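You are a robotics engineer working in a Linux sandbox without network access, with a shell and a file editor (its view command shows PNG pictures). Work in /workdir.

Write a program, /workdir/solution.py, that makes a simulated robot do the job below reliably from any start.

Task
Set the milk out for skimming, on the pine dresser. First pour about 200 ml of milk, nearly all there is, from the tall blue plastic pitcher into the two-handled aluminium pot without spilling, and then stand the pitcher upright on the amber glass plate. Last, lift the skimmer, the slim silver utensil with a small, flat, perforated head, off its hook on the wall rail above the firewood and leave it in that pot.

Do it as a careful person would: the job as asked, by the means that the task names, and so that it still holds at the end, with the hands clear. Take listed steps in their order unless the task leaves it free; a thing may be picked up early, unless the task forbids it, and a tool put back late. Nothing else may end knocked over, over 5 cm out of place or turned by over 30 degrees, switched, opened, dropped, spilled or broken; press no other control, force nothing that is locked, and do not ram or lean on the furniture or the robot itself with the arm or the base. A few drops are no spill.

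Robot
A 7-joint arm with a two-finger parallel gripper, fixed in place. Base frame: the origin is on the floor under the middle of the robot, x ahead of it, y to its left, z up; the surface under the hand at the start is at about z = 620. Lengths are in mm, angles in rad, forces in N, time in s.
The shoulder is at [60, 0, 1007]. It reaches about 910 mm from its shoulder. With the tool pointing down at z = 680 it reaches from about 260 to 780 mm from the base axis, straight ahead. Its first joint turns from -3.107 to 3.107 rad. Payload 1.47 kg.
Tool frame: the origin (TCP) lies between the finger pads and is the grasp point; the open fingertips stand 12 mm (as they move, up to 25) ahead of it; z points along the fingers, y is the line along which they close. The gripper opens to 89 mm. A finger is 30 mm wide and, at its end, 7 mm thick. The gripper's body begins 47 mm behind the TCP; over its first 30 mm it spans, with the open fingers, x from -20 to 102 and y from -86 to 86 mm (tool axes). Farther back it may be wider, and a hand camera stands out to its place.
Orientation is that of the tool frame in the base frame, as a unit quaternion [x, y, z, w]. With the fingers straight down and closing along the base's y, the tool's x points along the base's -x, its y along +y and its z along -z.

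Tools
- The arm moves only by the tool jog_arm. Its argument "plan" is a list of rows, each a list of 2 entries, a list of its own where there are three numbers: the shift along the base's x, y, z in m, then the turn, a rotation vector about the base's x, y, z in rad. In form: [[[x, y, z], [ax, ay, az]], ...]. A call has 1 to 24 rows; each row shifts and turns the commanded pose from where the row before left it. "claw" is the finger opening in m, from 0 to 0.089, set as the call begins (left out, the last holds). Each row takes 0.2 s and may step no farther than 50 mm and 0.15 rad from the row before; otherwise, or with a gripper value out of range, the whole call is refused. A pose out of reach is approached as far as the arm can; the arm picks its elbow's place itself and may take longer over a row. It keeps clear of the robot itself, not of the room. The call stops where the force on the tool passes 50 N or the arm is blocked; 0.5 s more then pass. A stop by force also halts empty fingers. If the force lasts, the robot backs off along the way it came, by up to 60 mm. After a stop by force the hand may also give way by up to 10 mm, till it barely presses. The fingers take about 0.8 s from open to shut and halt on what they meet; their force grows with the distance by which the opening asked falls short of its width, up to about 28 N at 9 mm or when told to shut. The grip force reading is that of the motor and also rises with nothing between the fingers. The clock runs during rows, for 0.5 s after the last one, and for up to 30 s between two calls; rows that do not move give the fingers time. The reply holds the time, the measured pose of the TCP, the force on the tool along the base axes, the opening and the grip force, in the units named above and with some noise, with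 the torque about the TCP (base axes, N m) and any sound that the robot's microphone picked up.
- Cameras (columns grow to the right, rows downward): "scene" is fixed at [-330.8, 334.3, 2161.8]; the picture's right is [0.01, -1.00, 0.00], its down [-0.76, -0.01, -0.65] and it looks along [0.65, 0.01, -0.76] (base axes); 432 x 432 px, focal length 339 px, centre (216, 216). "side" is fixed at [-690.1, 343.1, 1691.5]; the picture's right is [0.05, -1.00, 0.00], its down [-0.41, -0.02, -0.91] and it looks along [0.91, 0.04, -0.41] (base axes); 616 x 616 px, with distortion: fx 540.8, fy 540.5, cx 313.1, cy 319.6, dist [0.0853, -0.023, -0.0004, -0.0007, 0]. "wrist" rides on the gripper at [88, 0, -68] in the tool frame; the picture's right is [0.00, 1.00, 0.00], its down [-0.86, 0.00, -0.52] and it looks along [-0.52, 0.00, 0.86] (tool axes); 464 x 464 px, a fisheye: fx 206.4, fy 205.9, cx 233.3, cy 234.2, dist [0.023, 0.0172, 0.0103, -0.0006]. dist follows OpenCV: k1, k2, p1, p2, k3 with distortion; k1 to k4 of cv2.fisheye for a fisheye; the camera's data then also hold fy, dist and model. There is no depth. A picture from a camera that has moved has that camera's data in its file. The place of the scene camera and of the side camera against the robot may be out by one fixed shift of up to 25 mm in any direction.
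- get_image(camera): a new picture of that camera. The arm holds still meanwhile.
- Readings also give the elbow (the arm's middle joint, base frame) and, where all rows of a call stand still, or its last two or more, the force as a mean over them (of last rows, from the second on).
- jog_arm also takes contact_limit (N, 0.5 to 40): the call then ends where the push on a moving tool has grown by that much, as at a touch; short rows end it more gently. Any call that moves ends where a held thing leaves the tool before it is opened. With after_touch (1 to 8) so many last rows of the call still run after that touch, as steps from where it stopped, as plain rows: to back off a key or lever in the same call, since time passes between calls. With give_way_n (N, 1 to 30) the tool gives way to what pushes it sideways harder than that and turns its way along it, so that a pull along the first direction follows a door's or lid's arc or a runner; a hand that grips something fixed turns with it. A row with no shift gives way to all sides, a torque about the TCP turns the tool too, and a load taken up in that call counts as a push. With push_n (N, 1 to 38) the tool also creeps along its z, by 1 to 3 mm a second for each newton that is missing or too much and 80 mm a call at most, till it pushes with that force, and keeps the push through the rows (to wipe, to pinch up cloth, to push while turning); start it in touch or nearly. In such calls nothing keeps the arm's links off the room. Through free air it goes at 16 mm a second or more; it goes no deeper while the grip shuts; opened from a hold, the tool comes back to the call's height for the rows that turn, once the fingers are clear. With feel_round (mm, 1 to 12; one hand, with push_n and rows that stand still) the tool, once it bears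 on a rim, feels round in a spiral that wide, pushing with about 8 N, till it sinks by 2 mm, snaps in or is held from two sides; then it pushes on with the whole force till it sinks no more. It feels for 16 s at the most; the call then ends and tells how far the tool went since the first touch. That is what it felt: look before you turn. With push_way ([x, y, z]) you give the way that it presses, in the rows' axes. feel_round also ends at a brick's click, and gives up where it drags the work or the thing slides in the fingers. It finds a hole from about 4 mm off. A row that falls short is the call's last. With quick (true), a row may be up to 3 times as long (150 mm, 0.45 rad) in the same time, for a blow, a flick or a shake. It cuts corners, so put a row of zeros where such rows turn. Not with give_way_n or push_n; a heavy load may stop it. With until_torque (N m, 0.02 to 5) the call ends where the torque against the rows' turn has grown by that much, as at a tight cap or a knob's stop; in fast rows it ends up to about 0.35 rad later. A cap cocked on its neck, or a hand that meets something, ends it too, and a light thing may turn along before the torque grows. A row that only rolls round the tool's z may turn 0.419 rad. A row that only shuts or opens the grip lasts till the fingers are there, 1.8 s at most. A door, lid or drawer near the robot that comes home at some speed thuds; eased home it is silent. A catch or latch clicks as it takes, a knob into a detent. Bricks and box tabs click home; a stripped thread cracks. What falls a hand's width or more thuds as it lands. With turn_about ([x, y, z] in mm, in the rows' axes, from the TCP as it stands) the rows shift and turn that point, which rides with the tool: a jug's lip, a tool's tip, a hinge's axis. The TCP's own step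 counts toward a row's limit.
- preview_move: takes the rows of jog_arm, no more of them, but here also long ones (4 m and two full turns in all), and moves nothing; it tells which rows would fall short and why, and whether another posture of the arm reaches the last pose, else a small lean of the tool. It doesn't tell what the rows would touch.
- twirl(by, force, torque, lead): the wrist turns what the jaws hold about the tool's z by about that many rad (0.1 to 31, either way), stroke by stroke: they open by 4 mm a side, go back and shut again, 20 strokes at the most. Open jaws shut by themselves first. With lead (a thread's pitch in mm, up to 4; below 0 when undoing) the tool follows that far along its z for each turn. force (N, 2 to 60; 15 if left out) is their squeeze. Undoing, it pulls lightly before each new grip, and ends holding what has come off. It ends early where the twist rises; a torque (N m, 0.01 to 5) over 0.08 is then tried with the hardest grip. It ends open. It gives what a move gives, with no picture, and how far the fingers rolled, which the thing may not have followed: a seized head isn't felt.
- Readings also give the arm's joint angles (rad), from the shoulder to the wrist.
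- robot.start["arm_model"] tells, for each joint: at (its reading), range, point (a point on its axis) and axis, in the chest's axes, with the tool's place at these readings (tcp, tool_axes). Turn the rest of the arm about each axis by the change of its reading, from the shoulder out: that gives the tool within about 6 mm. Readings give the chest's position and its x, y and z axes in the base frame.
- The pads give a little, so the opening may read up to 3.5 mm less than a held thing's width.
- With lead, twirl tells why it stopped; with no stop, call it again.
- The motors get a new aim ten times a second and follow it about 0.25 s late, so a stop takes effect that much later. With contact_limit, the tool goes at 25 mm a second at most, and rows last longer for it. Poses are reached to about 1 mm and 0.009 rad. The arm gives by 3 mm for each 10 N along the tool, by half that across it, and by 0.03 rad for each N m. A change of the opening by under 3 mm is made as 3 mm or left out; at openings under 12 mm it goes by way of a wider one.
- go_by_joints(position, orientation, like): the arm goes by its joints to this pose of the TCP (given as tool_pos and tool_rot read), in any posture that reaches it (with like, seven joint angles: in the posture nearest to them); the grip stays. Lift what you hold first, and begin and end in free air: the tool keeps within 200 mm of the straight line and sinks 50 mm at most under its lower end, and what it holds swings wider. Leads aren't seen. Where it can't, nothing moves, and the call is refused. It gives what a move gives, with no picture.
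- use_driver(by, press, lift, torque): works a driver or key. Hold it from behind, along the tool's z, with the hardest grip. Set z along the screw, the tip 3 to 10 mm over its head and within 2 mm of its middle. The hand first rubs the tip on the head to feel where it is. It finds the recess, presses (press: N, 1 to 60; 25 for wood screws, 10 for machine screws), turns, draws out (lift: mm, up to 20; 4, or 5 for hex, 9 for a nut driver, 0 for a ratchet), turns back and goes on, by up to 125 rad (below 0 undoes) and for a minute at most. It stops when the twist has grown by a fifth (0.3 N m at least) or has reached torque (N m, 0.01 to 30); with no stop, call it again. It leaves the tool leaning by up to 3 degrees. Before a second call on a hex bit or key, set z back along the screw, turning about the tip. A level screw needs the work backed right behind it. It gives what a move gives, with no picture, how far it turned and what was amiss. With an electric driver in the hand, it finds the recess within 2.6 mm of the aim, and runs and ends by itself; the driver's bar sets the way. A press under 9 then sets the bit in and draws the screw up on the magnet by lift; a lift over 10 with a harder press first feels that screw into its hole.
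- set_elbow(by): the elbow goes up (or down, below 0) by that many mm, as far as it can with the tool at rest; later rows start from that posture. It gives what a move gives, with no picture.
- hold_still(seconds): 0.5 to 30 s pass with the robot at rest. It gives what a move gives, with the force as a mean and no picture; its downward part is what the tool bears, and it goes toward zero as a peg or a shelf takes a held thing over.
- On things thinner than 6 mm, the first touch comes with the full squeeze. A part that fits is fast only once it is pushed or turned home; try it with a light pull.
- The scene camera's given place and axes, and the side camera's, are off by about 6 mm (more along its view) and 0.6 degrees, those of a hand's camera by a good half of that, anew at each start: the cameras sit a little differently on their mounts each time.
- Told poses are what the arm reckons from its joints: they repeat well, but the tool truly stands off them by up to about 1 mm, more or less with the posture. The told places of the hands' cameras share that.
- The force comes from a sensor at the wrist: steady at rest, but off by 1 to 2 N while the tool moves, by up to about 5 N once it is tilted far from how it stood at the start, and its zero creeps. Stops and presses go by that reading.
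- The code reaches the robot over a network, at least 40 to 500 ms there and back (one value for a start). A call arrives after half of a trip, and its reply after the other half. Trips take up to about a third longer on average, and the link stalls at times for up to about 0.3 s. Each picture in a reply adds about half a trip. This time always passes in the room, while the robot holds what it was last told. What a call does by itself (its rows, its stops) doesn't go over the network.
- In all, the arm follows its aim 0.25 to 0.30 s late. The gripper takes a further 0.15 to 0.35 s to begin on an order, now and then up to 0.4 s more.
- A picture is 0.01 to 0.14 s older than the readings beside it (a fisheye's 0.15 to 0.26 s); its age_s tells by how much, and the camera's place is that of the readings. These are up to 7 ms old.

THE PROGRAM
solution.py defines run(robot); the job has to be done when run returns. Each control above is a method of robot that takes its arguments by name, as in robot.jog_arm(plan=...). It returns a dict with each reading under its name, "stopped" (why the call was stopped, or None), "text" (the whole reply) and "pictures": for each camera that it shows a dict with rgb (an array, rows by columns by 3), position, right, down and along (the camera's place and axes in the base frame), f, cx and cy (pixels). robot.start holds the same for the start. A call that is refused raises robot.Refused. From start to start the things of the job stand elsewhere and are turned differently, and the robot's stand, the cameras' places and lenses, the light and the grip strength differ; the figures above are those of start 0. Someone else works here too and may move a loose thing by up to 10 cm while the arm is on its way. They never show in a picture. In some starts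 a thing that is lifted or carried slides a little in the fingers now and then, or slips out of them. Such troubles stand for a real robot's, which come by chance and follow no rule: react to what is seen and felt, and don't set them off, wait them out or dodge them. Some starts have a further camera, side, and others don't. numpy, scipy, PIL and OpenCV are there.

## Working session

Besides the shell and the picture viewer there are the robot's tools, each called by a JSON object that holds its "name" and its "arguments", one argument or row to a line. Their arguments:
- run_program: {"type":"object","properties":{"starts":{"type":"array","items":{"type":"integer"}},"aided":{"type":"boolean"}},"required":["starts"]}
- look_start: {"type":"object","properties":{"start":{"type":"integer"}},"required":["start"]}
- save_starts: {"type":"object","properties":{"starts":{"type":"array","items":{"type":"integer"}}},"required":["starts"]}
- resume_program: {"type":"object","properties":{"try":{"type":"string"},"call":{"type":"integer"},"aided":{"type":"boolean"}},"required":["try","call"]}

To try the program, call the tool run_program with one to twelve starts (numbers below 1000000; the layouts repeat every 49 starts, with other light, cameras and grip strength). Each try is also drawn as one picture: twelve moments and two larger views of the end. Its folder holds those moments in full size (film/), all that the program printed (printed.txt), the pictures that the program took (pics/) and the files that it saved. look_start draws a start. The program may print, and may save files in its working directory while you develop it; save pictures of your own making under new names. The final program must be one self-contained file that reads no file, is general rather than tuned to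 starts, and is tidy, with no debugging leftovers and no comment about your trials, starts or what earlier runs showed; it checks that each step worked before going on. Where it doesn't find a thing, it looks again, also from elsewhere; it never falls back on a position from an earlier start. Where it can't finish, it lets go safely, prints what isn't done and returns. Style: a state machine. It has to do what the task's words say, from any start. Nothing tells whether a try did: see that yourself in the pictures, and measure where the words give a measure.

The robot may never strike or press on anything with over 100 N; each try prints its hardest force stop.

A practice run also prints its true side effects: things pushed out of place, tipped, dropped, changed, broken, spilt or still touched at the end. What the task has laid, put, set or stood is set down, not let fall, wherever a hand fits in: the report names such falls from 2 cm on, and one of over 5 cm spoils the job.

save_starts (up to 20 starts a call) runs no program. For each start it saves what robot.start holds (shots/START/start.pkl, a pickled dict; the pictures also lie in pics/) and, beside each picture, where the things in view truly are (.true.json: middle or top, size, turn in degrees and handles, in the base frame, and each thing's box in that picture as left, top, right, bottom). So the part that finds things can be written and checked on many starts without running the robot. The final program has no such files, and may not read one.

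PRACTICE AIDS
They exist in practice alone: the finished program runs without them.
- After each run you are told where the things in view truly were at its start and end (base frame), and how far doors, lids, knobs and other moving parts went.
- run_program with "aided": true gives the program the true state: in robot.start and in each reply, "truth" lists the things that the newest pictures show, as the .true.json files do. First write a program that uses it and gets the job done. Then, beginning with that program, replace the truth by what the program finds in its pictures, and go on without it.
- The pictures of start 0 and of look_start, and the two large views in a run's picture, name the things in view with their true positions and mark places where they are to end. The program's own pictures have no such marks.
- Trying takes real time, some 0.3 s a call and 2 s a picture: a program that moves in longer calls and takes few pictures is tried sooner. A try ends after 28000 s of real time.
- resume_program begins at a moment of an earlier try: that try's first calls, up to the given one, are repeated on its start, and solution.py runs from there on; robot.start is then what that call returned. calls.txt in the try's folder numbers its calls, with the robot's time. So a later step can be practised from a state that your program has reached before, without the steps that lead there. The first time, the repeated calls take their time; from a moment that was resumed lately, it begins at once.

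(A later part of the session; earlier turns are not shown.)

```bash
cd /workdir && ls && wc -l src/* && cat src/10_geometry.py src/20_planner.py
```

```text
aided_vision.py
body.py
build.sh
cam.py
dbg_tail.py
ds.py
exp_common.py
exp_tail.py
kin.py
logs.py
m1.txt
m2.txt
mock.py
mont.py
pics
plan_test.py
plan_test2.py
runs
shots
showlog.py
solution.py
src
src_old
src_old2
start0
t1.py
t2.py
t3.py
t4.py
t5.py
t6.py
tab.py
tab2.py
tr.sh
v
why.py
xlib.py
  125 src/10_geometry.py
  205 src/20_planner.py
  125 src/30_camera.py
   58 src/31_room.py
  187 src/32_things.py
   95 src/40_arm.py
  232 src/50_ways.py
  444 src/60_job.py
 1471 total
import copy
import itertools
import math
from collections import Counter, namedtuple
from contextlib import suppress
from functools import partial

import cv2
import numpy as np
from scipy import ndimage
from scipy.spatial.transform import Rotation

UP = np.array([0.0, 0.0, 1.0])

# The things of the job (mm).
TOP = 865.0
PITCHER_R, PITCHER_H = 52.0, 140.0
HANDLE_OUT, HANDLE_TOP, HANDLE_BOTTOM = 82.0, 118.0, 38.0
POT_R, POT_H, POT_FLOOR = 75.0, 130.0, 4.0
PLATE_R, PLATE_H, PLATE_FLOOR = 106.0, 25.0, 5.0
SKIMMER_TIP, SKIMMER_RING, SKIMMER_HEAD_R, BAR_TOP = 1277.0, 1615.0, 45.0, 318.0
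# How far the skimmer's bar lies ahead of the TCP when it is held.
BAR_DEPTH = 8.0

# The furniture as boxes (low corner, high corner) in the room's frame: x runs toward the wall,
# y along it to the left, and the origin lies on the floor under the dresser's right front corner.
DRESSER = ((0, 0, 0), (465, 1500, TOP))
WALL = ((474, -3000, 0), (900, 3000, 3000))
SHELVES = ((274, 15, 1172), (474, 1500, 2200))
UTENSILS = ((370, -1300, 1250), (474, -220, 1700))
STOVE = ((-250, -2000, 0), (474, -600, 900))
FIREWOOD = ((0, -600, 0), (474, 0, 760))
RAIL_X = 402.0


def unit(v):
    v = np.asarray(v, float)
    return v / np.linalg.norm(v, axis=-1, keepdims=True)


def heading(angle):
    """The level unit vector of this azimuth."""
    angle = np.asarray(angle, float)
    return np.stack([np.cos(angle), np.sin(angle), np.zeros_like(angle)], -1)


def azimuth(v):
    return math.atan2(v[1], v[0])


def wrap(angle):
    return (angle + np.pi) % (2 * np.pi) - np.pi


def rad(degrees):
    return np.radians(degrees)


class Pose:
    """A rigid transform; a @ b composes, a(points) maps points."""

    def __init__(self, p=(0, 0, 0), R=np.eye(3)):
        self.p, self.R = np.array(p, float), np.array(R, float)

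    def __matmul__(self, other):
        return Pose(self.p + self.R @ other.p, self.R @ other.R)

    def __call__(self, points):
        return np.asarray(points, float) @ self.R.T + self.p

    def inv(self):
        return Pose(-self.R.T @ self.p, self.R.T)

    def shifted(self, by):
        return Pose(self.p + by, self.R)

    def turn_to(self, other):
        return Rotation.from_matrix(other.R @ self.R.T).as_rotvec()


def yawed(p, yaw, pitch=0.0):
    """The pose at p that is turned by yaw about the vertical and then tips its z toward its x."""
    c, s, cp, sp = math.cos(yaw), math.sin(yaw), math.cos(pitch), math.sin(pitch)
    return Pose(p, [[c * cp, -s, c * sp], [s * cp, c, s * sp], [-sp, 0, cp]])


def pointing(p, yaw, lean):
    """The tool at p, leaning from straight down toward the azimuth yaw, its camera on top."""
    return yawed(p, yaw + np.pi, lean - np.pi)


def densify(poses, step=40.0, turn=0.12):
    """Positions and orientations in small steps along straight lines through these poses."""
    ps, Rs = [poses[0].p[None]], [poses[0].R[None]]
    for a, b in zip(poses, poses[1:]):
        w = a.turn_to(b)
        n = max(1, math.ceil(max(np.linalg.norm(b.p - a.p) / step, np.linalg.norm(w) / turn)))
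        t = np.arange(1, n + 1)[:, None] / n
        ps.append(a.p + t * (b.p - a.p))
        Rs.append(Rotation.from_rotvec(t * w).as_matrix() @ a.R)
    return np.concatenate(ps), np.concatenate(Rs)


def ring(radius, z, count):
    return radius * heading(np.arange(count) * 2 * np.pi / count) + z * UP


def level(p, z):
    return np.array([p[0], p[1], z], float)


def apart(a, b):
    """The level distance between two points."""
    return math.hypot(a[0] - b[0], a[1] - b[1])


# The pitcher's frame stands in the middle of its foot, with x toward the handle. The skimmer's
# stands at the tip of its head, with z along the bar and x toward the wall as it hangs.
HANDLE_LINE = np.array([(r, 0, HANDLE_TOP) for r in (56, 63, 70, 77)]
                       + [(HANDLE_OUT, 0, z) for z in range(112, 40, -10)]
                       + [(r, 0, HANDLE_BOTTOM) for r in (77, 70, 63, 56)], float)
PITCHER_POINTS = np.concatenate([ring(PITCHER_R, z, 12) for z in (0, 45, 80, 110, PITCHER_H)]
                                + [HANDLE_LINE[3:13:3] + (5, 0, 0)])
SKIMMER_POINTS = np.concatenate([ring(SKIMMER_HEAD_R, 0, 8)[:, [2, 0, 1]] + SKIMMER_HEAD_R * UP,
                                 np.arange(120, 360, 38)[:, None] * UP])


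# ---------------------------------------------------------------- the arm's model and its paths

HAND_BALLS = np.array([
    (0, 0, 5, 22), (0, 32, -38, 22), (0, -32, -38, 22), (0, 24, -75, 33), (0, -24, -75, 33),
    (0, 14, -115, 40), (0, -14, -115, 40), (-40, 0, -110, 30), (88, 0, -85, 27), (58, 0, -115, 18),
    (0, 0, -160, 42), (0, 0, -205, 44), (0, 0, -255, 50)], float)
OPEN_HAND_BALLS = np.vstack([HAND_BALLS, (0, 50, 0, 18), (0, -50, 0, 18), (0, 66, -42, 22), (0, -66, -42, 22)])
WRIST_BACK, WRIST_R = 260.0, 130.0
FURNITURE = (DRESSER, WALL, SHELVES, UTENSILS, STOVE, FIREWOOD)
# The least gaps for the robot and for its load, and the least way left to a joint's limit.
LEAST, IMPOSSIBLE = np.array([5.0, 4.0, 0.04]), 1000.0

# An upright tube (solid if its inner radius is negative).
Drum = namedtuple("Drum", "centre inner outer low high")
MAST = [Drum(np.array([-115.0, 175.0]), -100, 12, 700, 1520), Drum(np.array([-85.0, 182.0]), -100, 75, 1520, 1590)]
# What one leg of a path has to keep clear of, and with what: the hand's spheres and a load's points.
Rules = namedtuple("Rules", "drums boxes balls load", defaults=(FURNITURE, HAND_BALLS, np.empty((0, 3))))
# One way to do a step: a cost of its own, its legs (lists of poses), what else describes it, and the
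# posture that the arm has to take for it first.
Option = namedtuple("Option", "cost legs info posture", defaults=(None, None))
# The ways to do a step, the rules of their legs, and a function that gives the step after an option.
Step = namedtuple("Step", "options rules sequel", defaults=(None,))


def box_distance(points, box):
    low, high = np.array(box, float)
    out = np.abs(points - (low + high) / 2) - (high - low) / 2
    return np.linalg.norm(np.maximum(out, 0), axis=-1) + np.minimum(out.max(-1), 0)


def drum_distance(points, drum):
    radius = np.linalg.norm(points[..., :2] - drum.centre[:2], axis=-1)
    side = np.maximum(radius - drum.outer, drum.inner - radius)
    above = np.maximum(points[..., 2] - drum.high, drum.low - points[..., 2])
    return np.hypot(np.maximum(side, 0), np.maximum(above, 0)) + np.minimum(np.maximum(side, above), 0)


def nearness(gap, load_gap):
    """The cost of passing obstacles at these distances with the robot and with its load."""
    return ((np.maximum(0, 40 - gap) / 12) ** 2 + (np.maximum(0, 16 - load_gap) / 5) ** 2
            + IMPOSSIBLE * ((gap < LEAST[0]) | (load_gap < LEAST[1])))


class ArmModel:
    """Kinematics of the arm, for many postures at once."""

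    def __init__(self, start):
        model, chest = start["arm_model"], np.array(start["chest position"], float)
        self.at, self.limits = np.array(model["at"]), np.array(model["range"])
        self.points, self.axes = np.array(model["point"]) + chest, unit(model["axis"])
        self.tcp = np.array(model["tcp"]) + chest
        self.tool = Rotation.from_matrix(np.array(model["tool_axes"]).T).as_matrix()
        self.shoulder = self.points[0]
        self.cross = np.array([np.cross(a, np.eye(3)).T for a in self.axes])

    def forward(self, q):
        """The tool's positions and orientations, and the joints' points and axes."""
        R, shift = np.tile(np.eye(3), (len(q), 1, 1)), np.zeros((len(q), 3))
        points, axes = np.empty((len(q), 7, 3)), np.empty((len(q), 7, 3))
        for i, K in enumerate(self.cross):
            points[:, i], axes[:, i] = R @ self.points[i] + shift, R @ self.axes[i]
            angle = (q[:, i] - self.at[i])[:, None, None]
            R = R @ (np.eye(3) + np.sin(angle) * K + (1 - np.cos(angle)) * (K @ K))
            shift = points[:, i] - R @ self.points[i]
        return R @ self.tcp + shift, R @ self.tool, points, axes

    def jacobian(self, q):
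        p, R, points, axes = self.forward(q)
        return p, R, np.concatenate([np.cross(axes, p[:, None] - points) / 1000, axes], 2)

    def step_toward(self, q, p_aim, R_aim):
        """One least-motion step of the joints toward these poses, and how far off they were."""
        p, R, J = self.jacobian(q)
        turn = Rotation.from_matrix(R_aim @ R.transpose(0, 2, 1)).as_rotvec()
        error = np.concatenate([(p_aim - p) / 1000, turn], 1)
        gain = np.linalg.solve(J.transpose(0, 2, 1) @ J + 2e-5 * np.eye(6), error[..., None])
        dq = (J @ gain)[..., 0]
        dq /= np.maximum(1, np.abs(dq).max(1, keepdims=True) / 0.5)
        return q + dq, np.linalg.norm(error[:, :3], axis=1) * 1000

    def swivelled(self, q, by):
        """The posture that holds the tool as q does, with the elbow swung round by about this much."""
        q = q[None]
        for _ in range(6):
            p, R, J = self.jacobian(q)
            free = np.linalg.svd(J[0].T)[2][-1]
            q = q + by / 6 * free * np.sign(free[0])
            for _ in range(3):
                q, _ = self.step_toward(q, p, R)
        return q[0]

    def balls(self, q, extra):
        """Spheres that cover the arm beyond the shoulder, and spheres that ride with the tool."""
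        p, R, points, axes = self.forward(q)
        elbow, wrist = points[:, 3], points[:, 5]
        links = [(elbow, 75), ((elbow + points[:, 1]) / 2, 70), (wrist, 48),
                 (wrist + 50 * axes[:, 5], 45), (wrist - 50 * axes[:, 5], 45),
                 (wrist - 90 * axes[:, 4], 58), (wrist - 180 * axes[:, 4], 56), (wrist - 270 * axes[:, 4], 60)]
        riding = p[:, None] + extra[:, :3] @ R.transpose(0, 2, 1)
        centres = np.concatenate([np.stack([c for c, _ in links], 1), riding], 1)
        return centres, np.concatenate([[r for _, r in links], extra[:, 3]])


def turns(a, b):
    """Straight paths from a to b, turning the short way and, in a wide turn, the long way too."""
    w = a.turn_to(b)
    angle = np.linalg.norm(w)
    if angle < 1.0:
        return [[a, b]]
    back = w * (1 - 2 * np.pi / angle)
    via = [Pose(a.p + t * (b.p - a.p), Rotation.from_rotvec(t * back).as_matrix() @ a.R) for t in (1 / 3, 2 / 3)]
    return [[a, b], [a, *via, b]]


class Planner:
    """Follows candidate paths with the arm's model and rates their clearance and ease.

    With a whim, chance adds up to that much to each cost, so that a step is not tried twice in the same way.
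    """

    def __init__(self, model, room):
        self.model, self.room = model, room
        self.whim, self.random = 0.0, np.random.default_rng(0)

    def clearance(self, points, rules):
        local = self.room.inv()(points)
        return np.min([box_distance(local, b) for b in rules.boxes]
                      + [drum_distance(points, d) for d in rules.drums + MAST], 0)

    def margins(self, q, rules):
        """For each posture: the gaps that the robot and its load leave, and the way left to a joint's limit."""
        centres, radii = self.model.balls(q, np.vstack([rules.balls, rules.load @ np.eye(3, 4)]))
        gaps = self.clearance(centres, rules) - radii
        to_limit = np.minimum(q - self.model.limits[:, 0], self.model.limits[:, 1] - q)
        return np.column_stack([part.min(1, initial=1000) for part in (gaps[:, radii > 0], gaps[:, radii == 0], to_limit)])

    def rate(self, q, paths, rules, first_leg):
        """The cost and the last posture of each path, begun in the postures q; a first leg may begin in a tight spot."""
        dense = [densify(path, 30.0, 0.1) for path in paths]
        steps, q = np.array([len(p) for p, _ in dense]), q.copy()
        grace = np.maximum(0, 2 * LEAST - self.margins(q, rules)) if first_leg else np.zeros((len(q), 3))
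        least, failed = np.full((len(q), 3), np.inf), np.zeros(len(q), bool)
        speed, travel = np.zeros((2, len(q)))
        for k in range(1, steps.max()):
            on = np.flatnonzero((steps > k) & ~failed)
            if not len(on):
                break
            p_aim, R_aim = (np.array([dense[i][part][k] for i in on]) for part in (0, 1))
            new = q[on]
            for _ in range(4):
                new, off = self.model.step_toward(new, p_aim, R_aim)
            moved = np.abs(new - q[on]).max(1)
            q[on], speed[on], travel[on] = new, np.maximum(speed[on], moved), travel[on] + moved
            least[on] = np.minimum(least[on], self.margins(new, rules) + grace[on] * max(0, 1.25 - k / 4))
            failed[on] = (least[on] < LEAST).any(1) | (off > 1.5)
        gap, load_gap, slack = least.T
        cost = (0.1 * travel + nearness(gap, load_gap)
                + (np.maximum(0, 0.4 - slack) / 0.14) ** 2 + (np.maximum(0, speed - 0.17) / 0.07) ** 2)
        return cost + IMPOSSIBLE * failed, q

    def crowding(self, poses, rules):
        """The cost of having the hand and its load in each of these poses, whatever the arm does."""
        p, R = np.array([pose.p for pose in poses])[:, None], np.array([pose.R.T for pose in poses])
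        gap = (self.clearance(p + rules.balls[:, :3] @ R, rules) - rules.balls[:, 3]).min(1)
        gap = np.minimum(gap, np.maximum(6, drum_distance(p[:, 0] - WRIST_BACK * R[:, 2], MAST[0]) - WRIST_R))
        return nearness(gap, self.clearance(p + rules.load @ R, rules).min(1, initial=1000))

    def rank(self, q0, step):
        """The possible options of a step, cheapest first, each with its whole cost and its last posture."""
        options = step.options
        cost = np.array([o.cost for o in options]) + self.whim * self.random.random(len(options))
        q = np.array([q0 if o.posture is None else o.posture for o in options])
        for leg, rules in enumerate(step.rules):
            on = np.flatnonzero(cost < IMPOSSIBLE)
            if len(on):
                more, q[on] = self.rate(q[on], [options[i].legs[leg] for i in on], rules, leg == 0)
                cost[on] += more
        return [(options[i]._replace(cost=cost[i]), q[i]) for i in np.argsort(cost) if cost[i] < IMPOSSIBLE]

    def best(self, q0, step):
        """The cheapest option of a step with the step after it counted in, or None."""
        best, tried = None, set()
        for option, q in self.rank(q0, step):
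            if not step.sequel:
                return option
            if best and (best.cost < option.cost + 4 or len(tried) > 12) or len(tried) > 50:
                break
            if id(option.info) not in tried:
                tried.add(id(option.info))
                following = self.best(q, step.sequel(option))
                if following and (not best or option.cost + following.cost < best.cost):
                    best = option._replace(cost=option.cost + following.cost)
        return best

    def routes(self, a, b):
        """Paths from a to b: straight ones, ones that rise first, and ones by way of the open air in front of the wall."""
        paths = turns(a, b) + [[a, *path] for path in turns(a.shifted(150 * UP), b)]
        middle = self.room.inv()((a.p + b.p) / 2)
        for x, rise, lean in itertools.product((40, 160), (0, 130), (25, 60)):
            p = self.room((x, middle[1], max(middle[2], 1200) + rise))
            via = pointing(p, azimuth(p - self.model.shoulder), rad(lean))
            paths += [first + [b] for first in turns(a, via)]
        return paths
```

```bash
cd /workdir && cat src/30_camera.py src/31_room.py src/32_things.py
```

```text
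# ---------------------------------------------------------------- pictures

CAMERA_AT, CAMERA_ALONG = np.array([88.0, 0.0, -68.0]), np.array([-0.52, 0.0, 0.86])


def corners(xs, ys, zs):
    return np.array(list(itertools.product(xs, ys, zs)), float)


def hand_parts(opening):
    """Convex bodies in the tool's frame that cover what the wrist camera sees of the hand."""
    half, tips = opening / 2, 14 + 12 * math.sqrt(max(0.0, 1 - (opening / 89) ** 2))
    finger = corners((-18, 18), (half - 3, half + 14), (tips - 45, tips))
    link = np.vstack([corners((-18, 17), (half + 1, half + 23), (tips - 44,)), corners((-18, 15), (8, half + 48), (-58,))])
    return [finger, link, finger * (1, -1, 1), link * (1, -1, 1)]


class View:
    """A picture with its camera's lens and place, less a known error; for the wrist camera also the tool's pose."""

    def __init__(self, picture, error=(0, 0, 0), tool=None, opening=None):
        self.logs, self.tool = np.log(cv2.GaussianBlur(np.float32(picture["rgb"]), (0, 0), 0.7) + 12), tool
        self.at = np.array(picture["position"], float) + (tool or Pose()).R @ error
        self.axes = Rotation.from_matrix(np.column_stack([picture[k] for k in ("right", "down", "along")])).as_matrix()
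        self.focal = np.float32([picture["f"], picture.get("fy", picture["f"])])
        self.centre = np.float32([picture["cx"], picture["cy"]])
        self.fisheye = picture.get("model") == "fisheye"
        bend = list(picture.get("dist", [0, 0]))
        self.lens = np.float32([*reversed(bend if self.fisheye else bend[:2]), 1.0])
        self.clear = np.ones(self.logs.shape[:2], np.uint8)
        if tool:
            self.hide_hand(opening)

    def hide_hand(self, opening):
        rows, columns = np.indices(self.clear.shape)
        rays = self.rays(np.stack([columns, rows], -1)) @ self.tool.R
        self.clear[np.hypot(columns - self.centre[0], rows - self.centre[1]) > 0.485 * len(self.clear)] = 0
        self.clear[(rays[..., 2] < -0.5 * rays[..., 0]) & (np.abs(rays[..., 1]) < 0.66)] = 0
        self.clear = self.without(*map(self.tool, hand_parts(opening))).clear

    def without(self, *bodies):
        """This view, less the parts that convex bodies with these corners cover."""
        view = copy.copy(self)
        view.clear = self.clear.copy()
        for points in bodies:
            between = (points[:, None] + points[None]).reshape(-1, 3) / 2
            cv2.fillConvexPoly(view.clear, cv2.convexHull(self.project(between).round().astype(np.int32)), 0)
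        return view

    def project(self, points):
        x, y, z = np.moveaxis(np.float32((points - self.at) @ self.axes), -1, 0)
        off = np.maximum(np.hypot(x, y), 1e-6)
        angle = np.arctan2(off, z)
        ideal = np.minimum(angle, 1.7) if self.fisheye else np.tan(np.minimum(angle, 1.0))
        scale = ideal * np.polyval(self.lens, ideal ** 2) / off
        return np.stack([x * scale, y * scale], -1) * self.focal + self.centre

    def rays(self, pixels):
        xy = (pixels - self.centre) / self.focal
        off = np.maximum(np.linalg.norm(xy, axis=-1, keepdims=True), 1e-9)
        ideal = off
        for _ in range(8):
            ideal = off / np.polyval(self.lens, np.minimum(ideal, 1.2) ** 2)
        angle = ideal if self.fisheye else np.arctan(ideal)
        return np.concatenate([xy / off * np.sin(angle), np.cos(angle)], -1) @ self.axes.T

    def sample(self, image, points):
        """The image's values where these rows of points show, and whether they can be seen there."""
        at = self.project(points)
        return cv2.remap(image, at, None, cv2.INTER_LINEAR), cv2.remap(self.clear, at, None, cv2.INTER_NEAREST) > 0

    def shade(self, weights):
        """A weighted sum of the logarithms of red, green and blue."""
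        return self.logs @ np.float32(weights)

    def rise(self, image, points, inward, spread):
        """How much higher the image is inside these edge points than outside, about spread pixels from them."""
        step = inward * np.linalg.norm(points - self.at, axis=-1, keepdims=True) * (spread / self.focal[0])
        (high, seen), (low, seen_too) = self.sample(image, points + step), self.sample(image, points - step)
        high[~(seen & seen_too)] = low[~(seen & seen_too)]
        return high - low


def climb(score, middle, reach, spreads, count=600):
    """The parameters within reach of middle for which score(candidates, spread) is highest, and that score.

    The best candidates of each round breed those of the next, in which the edges are taken more narrowly.
    """
    random = np.random.default_rng(0)
    candidates = np.vstack([middle, middle + reach * random.uniform(-1, 1, (6 * count, len(middle)))])
    for spread in spreads:
        scores = np.concatenate([score(some, spread) for some in np.array_split(candidates, 1 + len(candidates) // 700)])
        best = candidates[np.argsort(-scores)[:count // 15]]
        a, b, c = best[random.integers(len(best), size=(3, count))]
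        bred = a + (b - c) * random.uniform(0, 1, (count, 1)) + random.normal(size=a.shape) * (best.std(0) / 4)
        candidates = np.vstack([best, np.clip(bred, middle - reach, middle + reach)])
    return best[0], scores.max()


def edge(a, b, inward, count):
    """Points along a thing's edge, each with the way into the thing."""
    return np.hstack([np.linspace(a, b, count), np.tile(inward, (count, 1))])


# The outline of a wide open finger as the wrist camera sees it; y is counted from the pad.
FINGER_EDGES = np.vstack([edge((-14, 0.2, -23), (-14, 0.2, 7), (0, 1, 0), 10),
                          edge((-10, -0.2, 10.3), (12, -0.2, 10.3), (0, 1, 0), 8),
                          edge((16, 1.5, 10.1), (16, 5.5, 10.1), (0, 0, -1), 6),
                          edge((16, 6.9, 7), (16, 6.9, -4), (0, -1, 0), 4),
                          edge((16, 8, -10), (16, 8, -24), (0, -1, 0), 5)])


def find_mount_error(shots):
    """How far the wrist camera sits off its told place, from (picture, tool, opening) with open fingers."""
    views = [(View(picture), tool, opening) for picture, tool, opening in shots]

    def score(errors, spread):
        rises = [view.rise(view.shade((-1, 0, 0)), tool((FINGER_EDGES[:, :3] + (0, opening / 2, 0)) * side - errors[:, None]),
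                           FINGER_EDGES[:, 3:] * side @ tool.R.T, spread)
                 for (view, tool, opening), side in itertools.product(views, ((1, 1, 1), (1, -1, 1)))]
        return np.tanh(rises).mean((0, 2))

    return climb(score, np.zeros(3), np.full(3, 18.0), (4, 3, 2, 1.5, 1.2, 1.2, 1.2))[0]


# ---------------------------------------------------------------- finding the room

WOOD = (0.8, -0.4, -0.6)
# Where the wood ends: round the dresser's top, along the rail and the shelves, and at their ends, against the wall.
DRESSER_EDGES = np.vstack([edge((463, 10, TOP), (463, 700, TOP), (-1, 0, 0), 24),
                           edge((-4, 10, TOP), (-4, 700, TOP), (1, 0, 0), 18),
                           edge((150, -4, TOP), (455, -4, TOP), (0, 1, 0), 18),
                           edge((458, 5, 740), (458, 5, TOP - 35), (-0.7, 0.7, 0), 6)])
ROOM_EDGES = np.vstack([DRESSER_EDGES]
                       + [edge((457, -250, z), (457, -1100, z), (0, 0, way), 8) for z, way in ((1629, 1), (1688, -1))]
                       + [edge((274, 40, z), (274, 600, z), (0, 0, 1), 6) for z in (1476, 1776)]
                       + [edge((300, 12, z), (450, 12, z), (0, 1, 0), 6) for z in (1200, 1500, 1800)])
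WALL_EDGES = np.vstack([edge((458, -246, 1636), (458, -246, 1680), (0, -1, 0), 10),
                        edge((457, -255, 1688), (457, -400, 1688), (0, 0, -1), 5),
                        edge((463, -255, 1629), (463, -400, 1629), (0, 0, 1), 5),
                        edge((400, 17, 1501), (458, 17, 1501), (0, 0, -1), 5),
                        edge((290, 17, 1476), (458, 17, 1476), (0, 0, 1), 6),
                        edge((290, 15, 1178), (458, 15, 1178), (0, 0.7, 0.7), 10),
                        edge((462, 20, 1201), (462, 70, 1201), (-0.7, 0, -0.7), 5),
                        edge((463, 10, TOP), (463, 120, TOP), (-0.7, 0, -0.7), 5), DRESSER_EDGES[-6:]]
                       + [edge((462, 14, z + 3), (462, 14, z + 22), (-0.7, 0.7, 0), 4) for z in (1175, 1475)])


def on_dresser(room):
    """The middle and the reach of the part of the dresser where the things can stand."""
    return room @ Pose((220, 320, TOP)), (210, 300)


def fit_room(sights, room, reach, spreads, count=600):
    """The room's pose within reach (x, y, degrees) of this one that fits (view, edges) best, and how well in each."""
    def fits(places, spread):
        turns_back = Rotation.from_rotvec(rad(places[:, 2:]) * UP).as_matrix()
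        return np.array([np.tanh(view.rise(view.shade(WOOD), (edges[:, :3] - places[:, None] * (1, 1, 0)) @ turns_back,
                                           edges[:, 3:] @ turns_back, spread) / 0.3).mean(1) for view, edges in sights])

    robot = room.inv()
    place, _ = climb(lambda places, spread: fits(places, spread).mean(0),
                     np.array([*robot.p[:2], math.degrees(azimuth(robot.R[:, 0]))]), np.array(reach, float), spreads, count)
    return yawed(level(place, 0), rad(place[2])).inv(), fits(place[None], spreads[-1])[:, 0]


def guess_room(views):
    """The room's rough pose, for a robot that stands within reach of the dresser and the rail."""
    return fit_room([(view, ROOM_EDGES) for view in views], Pose((300, 190, 0)), (170, 320, 100), (22, 18, 14, 10, 8, 6), 3000)[0]


def find_room(wall_view, down_view, guess):
    """The room's pose, or None; only the wall's view tells well how far along the dresser the robot stands."""
    room, fits = fit_room([(wall_view, WALL_EDGES), (down_view, DRESSER_EDGES)], guess, (70, 330, 8), (14, 10, 6, 4, 3, 2, 2), 2000)
    FIT[:] = fits
    return room if fits.min() > 0.28 else None


def refine_room(views, room):
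    """The room's pose near this one that fits the dresser in these views best."""
    return fit_room([(view, DRESSER_EDGES) for view in views], room, (20, 15, 2), (6, 4, 3, 2, 2, 2))[0]


# ---------------------------------------------------------------- finding the things

FIT = []
BLUE, BRIGHT, DARK = (-1.0, 0.0, 1.0), (0.2, 0.5, 0.3), (-0.5, -0.5, 0.0)
TINTS = np.column_stack([BRIGHT, (1.0, -1.0, 0.0), (0.0, 0.7, -0.7)])
WIDE, NARROW = (9, 6, 4, 3, 2, 1.5, 1.5, 1.5), (2.3, 1.8, 1.4, 1.4, 1.4)
AROUND = ring(1.0, 0, 48)
PITCHER_HULL = np.vstack([ring(PITCHER_R + 3, 0, 16), ring(PITCHER_R + 3, PITCHER_H, 16)])
POT_MOUTH = ring(POT_R + 3, POT_H, 16)
POT_HULL = np.vstack([ring(POT_R + 3, 0, 16), POT_MOUTH])
POT_HANDLE = np.array([(r, -26, 112) for r in range(80, 108, 6)] + [(110, y, 112) for y in range(-21, 22, 6)]
                      + [(r, 26, 112) for r in range(104, 76, -6)], float)
POT_HANDLES = np.vstack([POT_HANDLE, POT_HANDLE * (-1, -1, 1)])

# The skimmer's face. The bar's sides and their bevels run from 0 to 1; its end, with the ring, counts from BAR_TOP.
HEAD_MIDDLE, HEAD_ROUND = np.array([-6.0, 0.0, 54.0]), ring(1.0, 0, 16)[:, [2, 0, 1]]
BAR_SIDES = np.vstack([edge((-6, side * y, 0), (-6, side * y, 1), (0, 1, 0), count)
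                       for side in (1, -1) for y, count in ((8.3, 16), (6.4, 6))])
BAR_END = np.vstack([edge((-6, -7, 0), (-6, 7, 0), (0, 0, 1), 10)]
                    + [edge((-6, y, -2), (-6, y, -14), (0, 1, 0), 3) for y in (-8.3, 8.3)]
                    + [edge((-6, 2.5 * side, 14.5 + tall * half), (-6, wide * side, 14.5 + 1.5 * half),
                            (0, 0.8 * side, 0.6 * half), 3)
                       for side in (1, -1) for half in (1, -1) for wide, tall in ((10.5, 13.0), (7.0, 8.5))])
SKIMMER_EDGES = np.vstack([edge((-6, y, 110), (-6, y, BAR_TOP - 3), (0, 1, 0), 24) for y in (-9, 9)]
                          + [BAR_END[:10] + (0, 0, BAR_TOP, 0, 0, 0), np.hstack([HEAD_MIDDLE + 49 * HEAD_ROUND, HEAD_ROUND])])


def pitcher_fit(view, feet, spread, axes=np.eye(3)[None]):
    """How well the blue outline and the dark mouth of a pitcher show in each of these poses."""
    eye = ((view.at - feet)[:, None] @ axes)[:, 0]
    facing = eye @ AROUND.T > PITCHER_R
    graze = np.arccos(np.minimum(1, PITCHER_R / np.hypot(eye[:, :1], eye[:, 1:2])))
    sides = heading(np.arctan2(eye[:, 1:2], eye[:, :1]) + graze * np.repeat([1, -1], 10))
    outward = np.concatenate([AROUND + 0 * feet[:, None], sides], 1) @ axes.transpose(0, 2, 1)
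    heights = np.hstack([~facing, np.tile(np.linspace(0.1, 0.9, 10), (len(feet), 2))])[..., None]
    foot, up, mouth = feet[:, None], PITCHER_H * axes[:, None, :, 2], outward[:, :len(AROUND)]
    outline = view.rise(np.clip(view.shade(BLUE), -0.45, 0.35), foot + PITCHER_R * outward + heights * up, -outward, spread)
    near_rim = view.rise(view.shade(BRIGHT), foot + (PITCHER_R - 4.5) * mouth + up, mouth, spread) * facing
    return (np.tanh(outline / 0.45).sum(1) + np.tanh(near_rim / 0.35).sum(1)) / outline.shape[1]


def pot_fit(view, feet, spread):
    """How well the pot's rim shows, brighter than its inside and greyer than the wood, at each of these places."""
    rim = feet[:, None] + POT_H * UP
    inner = view.rise(view.shade(BRIGHT), rim + (POT_R - 4) * AROUND, AROUND, spread)
    outer = view.rise(view.shade(BLUE), rim + (POT_R + 2) * AROUND, -AROUND, spread)
    return (np.tanh(inner / 0.4) + 0.5 * np.tanh(outer / 0.25)).mean(1) / 1.5


def plate_fit(view, feet, spread):
    """How much more the colour changes across the plate's rim than along it and inside it, at each of these places."""
    colours, out = view.shade(TINTS), ring(1.0, 0, 96)

    def change(radius, way):
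        rise = view.rise(colours, feet[:, None] + (PLATE_H - 1) * UP + radius * out, way, spread)
        return np.linalg.norm(rise + np.roll(rise, 1, 1) + np.roll(rise, -1, 1), axis=-1) / 3

    across, along, inside = change(PLATE_R, out), change(PLATE_R, np.cross(UP, out)), change(PLATE_R - 11, out)
    seen = across * along * inside > 0
    lead = (2 * across - along - inside) / (2 * across + along + inside + 0.04)
    return (lead * seen).sum(1) / np.maximum(seen.sum(1), 0.7 * len(out))


def edges_fit(view, points, across, spread):
    """How much of each row of points lies on an edge of any colour, as far as it can be seen."""
    change = np.linalg.norm(view.rise(view.shade(TINTS), points, across, spread), axis=-1)
    return np.tanh(change / 0.45).sum(1) / np.maximum((change > 0).sum(1), change.shape[1] / 2)


def locate(fit, views, middle, reach, spreads, grain):
    """Where a thing shows best within reach (along x and y) of the pose middle, by its two best views, and how well."""
    def score(shifts, spread):
        return np.sort([fit(view, middle(shifts @ np.eye(2, 3)), spread) for view in views], 0)[-2:].mean(0)

    shift, best = climb(score, np.zeros(2), np.array(reach, float), spreads, max(300, int(np.prod(reach) / grain)))
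    return middle([*shift, 0]), best


def clearest_turn(views, foot, line, weights):
    """The yaw at which this line of points on a thing shows most clearly as a ridge."""
    yaws = rad(np.arange(360.0))
    points = foot + np.array([yawed((0, 0, 0), yaw)(line) for yaw in yaws])
    total, count = 0, 8
    for view in views:
        across = 9 * unit(np.cross(points - view.at, np.gradient(points, axis=1)))
        (on, seen), (left, _), (right, _) = (view.sample(view.shade(weights), points + k * across) for k in (0, 1, -1))
        total, count = total + (np.clip(on - np.maximum(left, right), 0, 0.8) * seen).sum(1), count + seen.sum(1)
    return yaws[ndimage.gaussian_filter1d(total / count, 1.5, mode="wrap").argmax()]


def find_pitcher(views, room, plate):
    """The pose of the pitcher, upright on the dresser or on the plate, or None."""
    foot, fit = locate(pitcher_fit, views, *on_dresser(room), WIDE, 150)
    if plate is not None and apart(foot, plate) < PLATE_R:
        foot, fit = locate(pitcher_fit, views, Pose(foot + PLATE_FLOOR * UP), (12, 12), NARROW, 150)
    if fit > 0.33:
        return yawed(foot, clearest_turn([view.without(foot + PITCHER_HULL) for view in views], foot, HANDLE_LINE, BLUE))
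    return None


def find_pot(views, middle, reach):
    """The pose of the pot, with its handles along x, or None."""
    foot, fit = locate(pot_fit, views, middle, reach, NARROW, 30)
    if fit > 0.32:
        return yawed(foot, clearest_turn([view.without(foot + POT_MOUTH) for view in views], foot, POT_HANDLES, DARK))
    return None


def find_plate(views, middle, reach):
    foot, fit = locate(plate_fit, views, middle, reach, NARROW, 40)
    return foot if fit > 0.33 else None


def find_skimmer(view, middle, reach, by_head):
    """The pose of the hanging skimmer, or None; by_head tells it from its neighbours by its small head full of holes."""
    grain = cv2.blur(np.abs(cv2.Laplacian(view.shade(BRIGHT), -1, ksize=3)), (3, 3)) * view.clear

    def grain_at(tips, radii, percentile):
        around_head = HEAD_MIDDLE + np.vstack([r * HEAD_ROUND for r in radii])
        return np.percentile(view.sample(grain, tips[:, None] + around_head @ middle.R.T)[0], percentile, axis=1)

    def fit(view, tips, spread):
        inside, outside = grain_at(tips, (18, 28, 38), 25), grain_at(tips, (66,), 50)
        points, across = tips[:, None] + SKIMMER_EDGES[:, :3] @ middle.R.T, SKIMMER_EDGES[:, 3:] @ middle.R.T
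        return edges_fit(view, points, across, spread) + 2 * by_head * (inside - outside) / (inside + outside + 0.1)

    tip, best = locate(fit, [view], middle, reach, WIDE[2:], 10)
    return Pose(tip, middle.R) if best > (1.0 if by_head else 0.4) else None


def skimmer_in_pot(view, pot):
    """Whether the skimmer's bar is seen to lean out over the pot's rim."""
    def score(guesses, spread):
        out, lean = heading(guesses[:, :1]), guesses[:, 1:, None]
        along = np.sin(lean) * out + np.cos(lean) * UP
        line = pot.p + 62 * out + POT_H * UP + np.linspace(-40, 135, 24)[:, None] * along
        across = unit(np.cross(line - view.at, along))
        return np.minimum(*(edges_fit(view, line + half * across, across, spread) for half in (9, -9)))

    FIT[:] = climb(score, rad([0, 46]), rad([180, 6]), NARROW)
    return FIT[1] > 0.45


def held_pitcher(view, grip):
    """The tool's pose in the pitcher's frame after any slide or turn between the pads, or None."""
    held = grip.inv()

    def score(slides, spread):
        back = Rotation.from_rotvec(-rad(slides[:, 2:]) * (0, 1, 0)).as_matrix()
        feet = (back @ (held.p - slides[:, [0, 0, 1]] * (1, 0, 1))[..., None])[..., 0]
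        return pitcher_fit(view, view.tool(feet), spread, view.tool.R @ back @ held.R)

    (x, z, turn), fit = climb(score, np.array([0.0, -12.0, 0.0]), np.array([40.0, 32.0, 32.0]), WIDE)
    return grip @ yawed((x, 0, z), 0, rad(turn)) if fit > 0.22 else None


def held_skimmer(view, grip):
    """The tool's pose in the skimmer's frame after any slide along the bar or turn between the pads."""
    pads = Pose((0, 0, BAR_DEPTH))

    def score(guesses, spread):
        slide, aside, turn, _ = guesses.T
        back = Rotation.from_rotvec(-rad(guesses[:, 2:]) @ np.eye(3)[1:]).as_matrix()
        axes = (view.tool.R @ back @ grip.R.T).transpose(0, 2, 1)
        origins = view.tool(pads.p + aside[:, None, None] * (0, 1, 0))
        length = (BAR_TOP - grip(pads.p)[2] - slide)[:, None, None]
        sides = BAR_SIDES[:, :3] * (1, 1, 0) + (30 + (length - 33) * BAR_SIDES[:, 2:3]) * UP
        return (edges_fit(view, origins + sides @ axes, BAR_SIDES[:, 3:] @ axes, spread)
                + 0.8 * edges_fit(view, origins + (BAR_END[:, :3] + length * UP) @ axes, BAR_END[:, 3:] @ axes, spread)
                - 0.004 * np.hypot(slide, 1.5 * turn))

    (slide, _, turn, _), _ = climb(score, np.array([12.0, 0, 0, 0]), np.array([24.0, 2, 25, 1]), WIDE, 1000)
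    return (grip @ pads @ yawed((0, 0, 0), 0, rad(turn)) @ pads.inv()).shifted(slide * UP)


def find_camera_error(views, room, pitcher, pot):
    """How far a fixed camera stands off its told place, from the things that its views show."""
    points, inward = room(DRESSER_EDGES[:, :3]), DRESSER_EDGES[:, 3:] @ room.R.T

    def score(errors, spread):
        return sum(np.tanh(view.rise(view.shade(WOOD), points - errors[:, None], inward, spread) / 0.3).mean(1)
                   + pitcher_fit(view, pitcher.p - errors, spread) / 2 + pot_fit(view, pot.p - errors, spread)
                   for view in views)

    return climb(score, np.zeros(3), np.full(3, 50.0), (3, 2, 1.5, 1, 1))[0]
```

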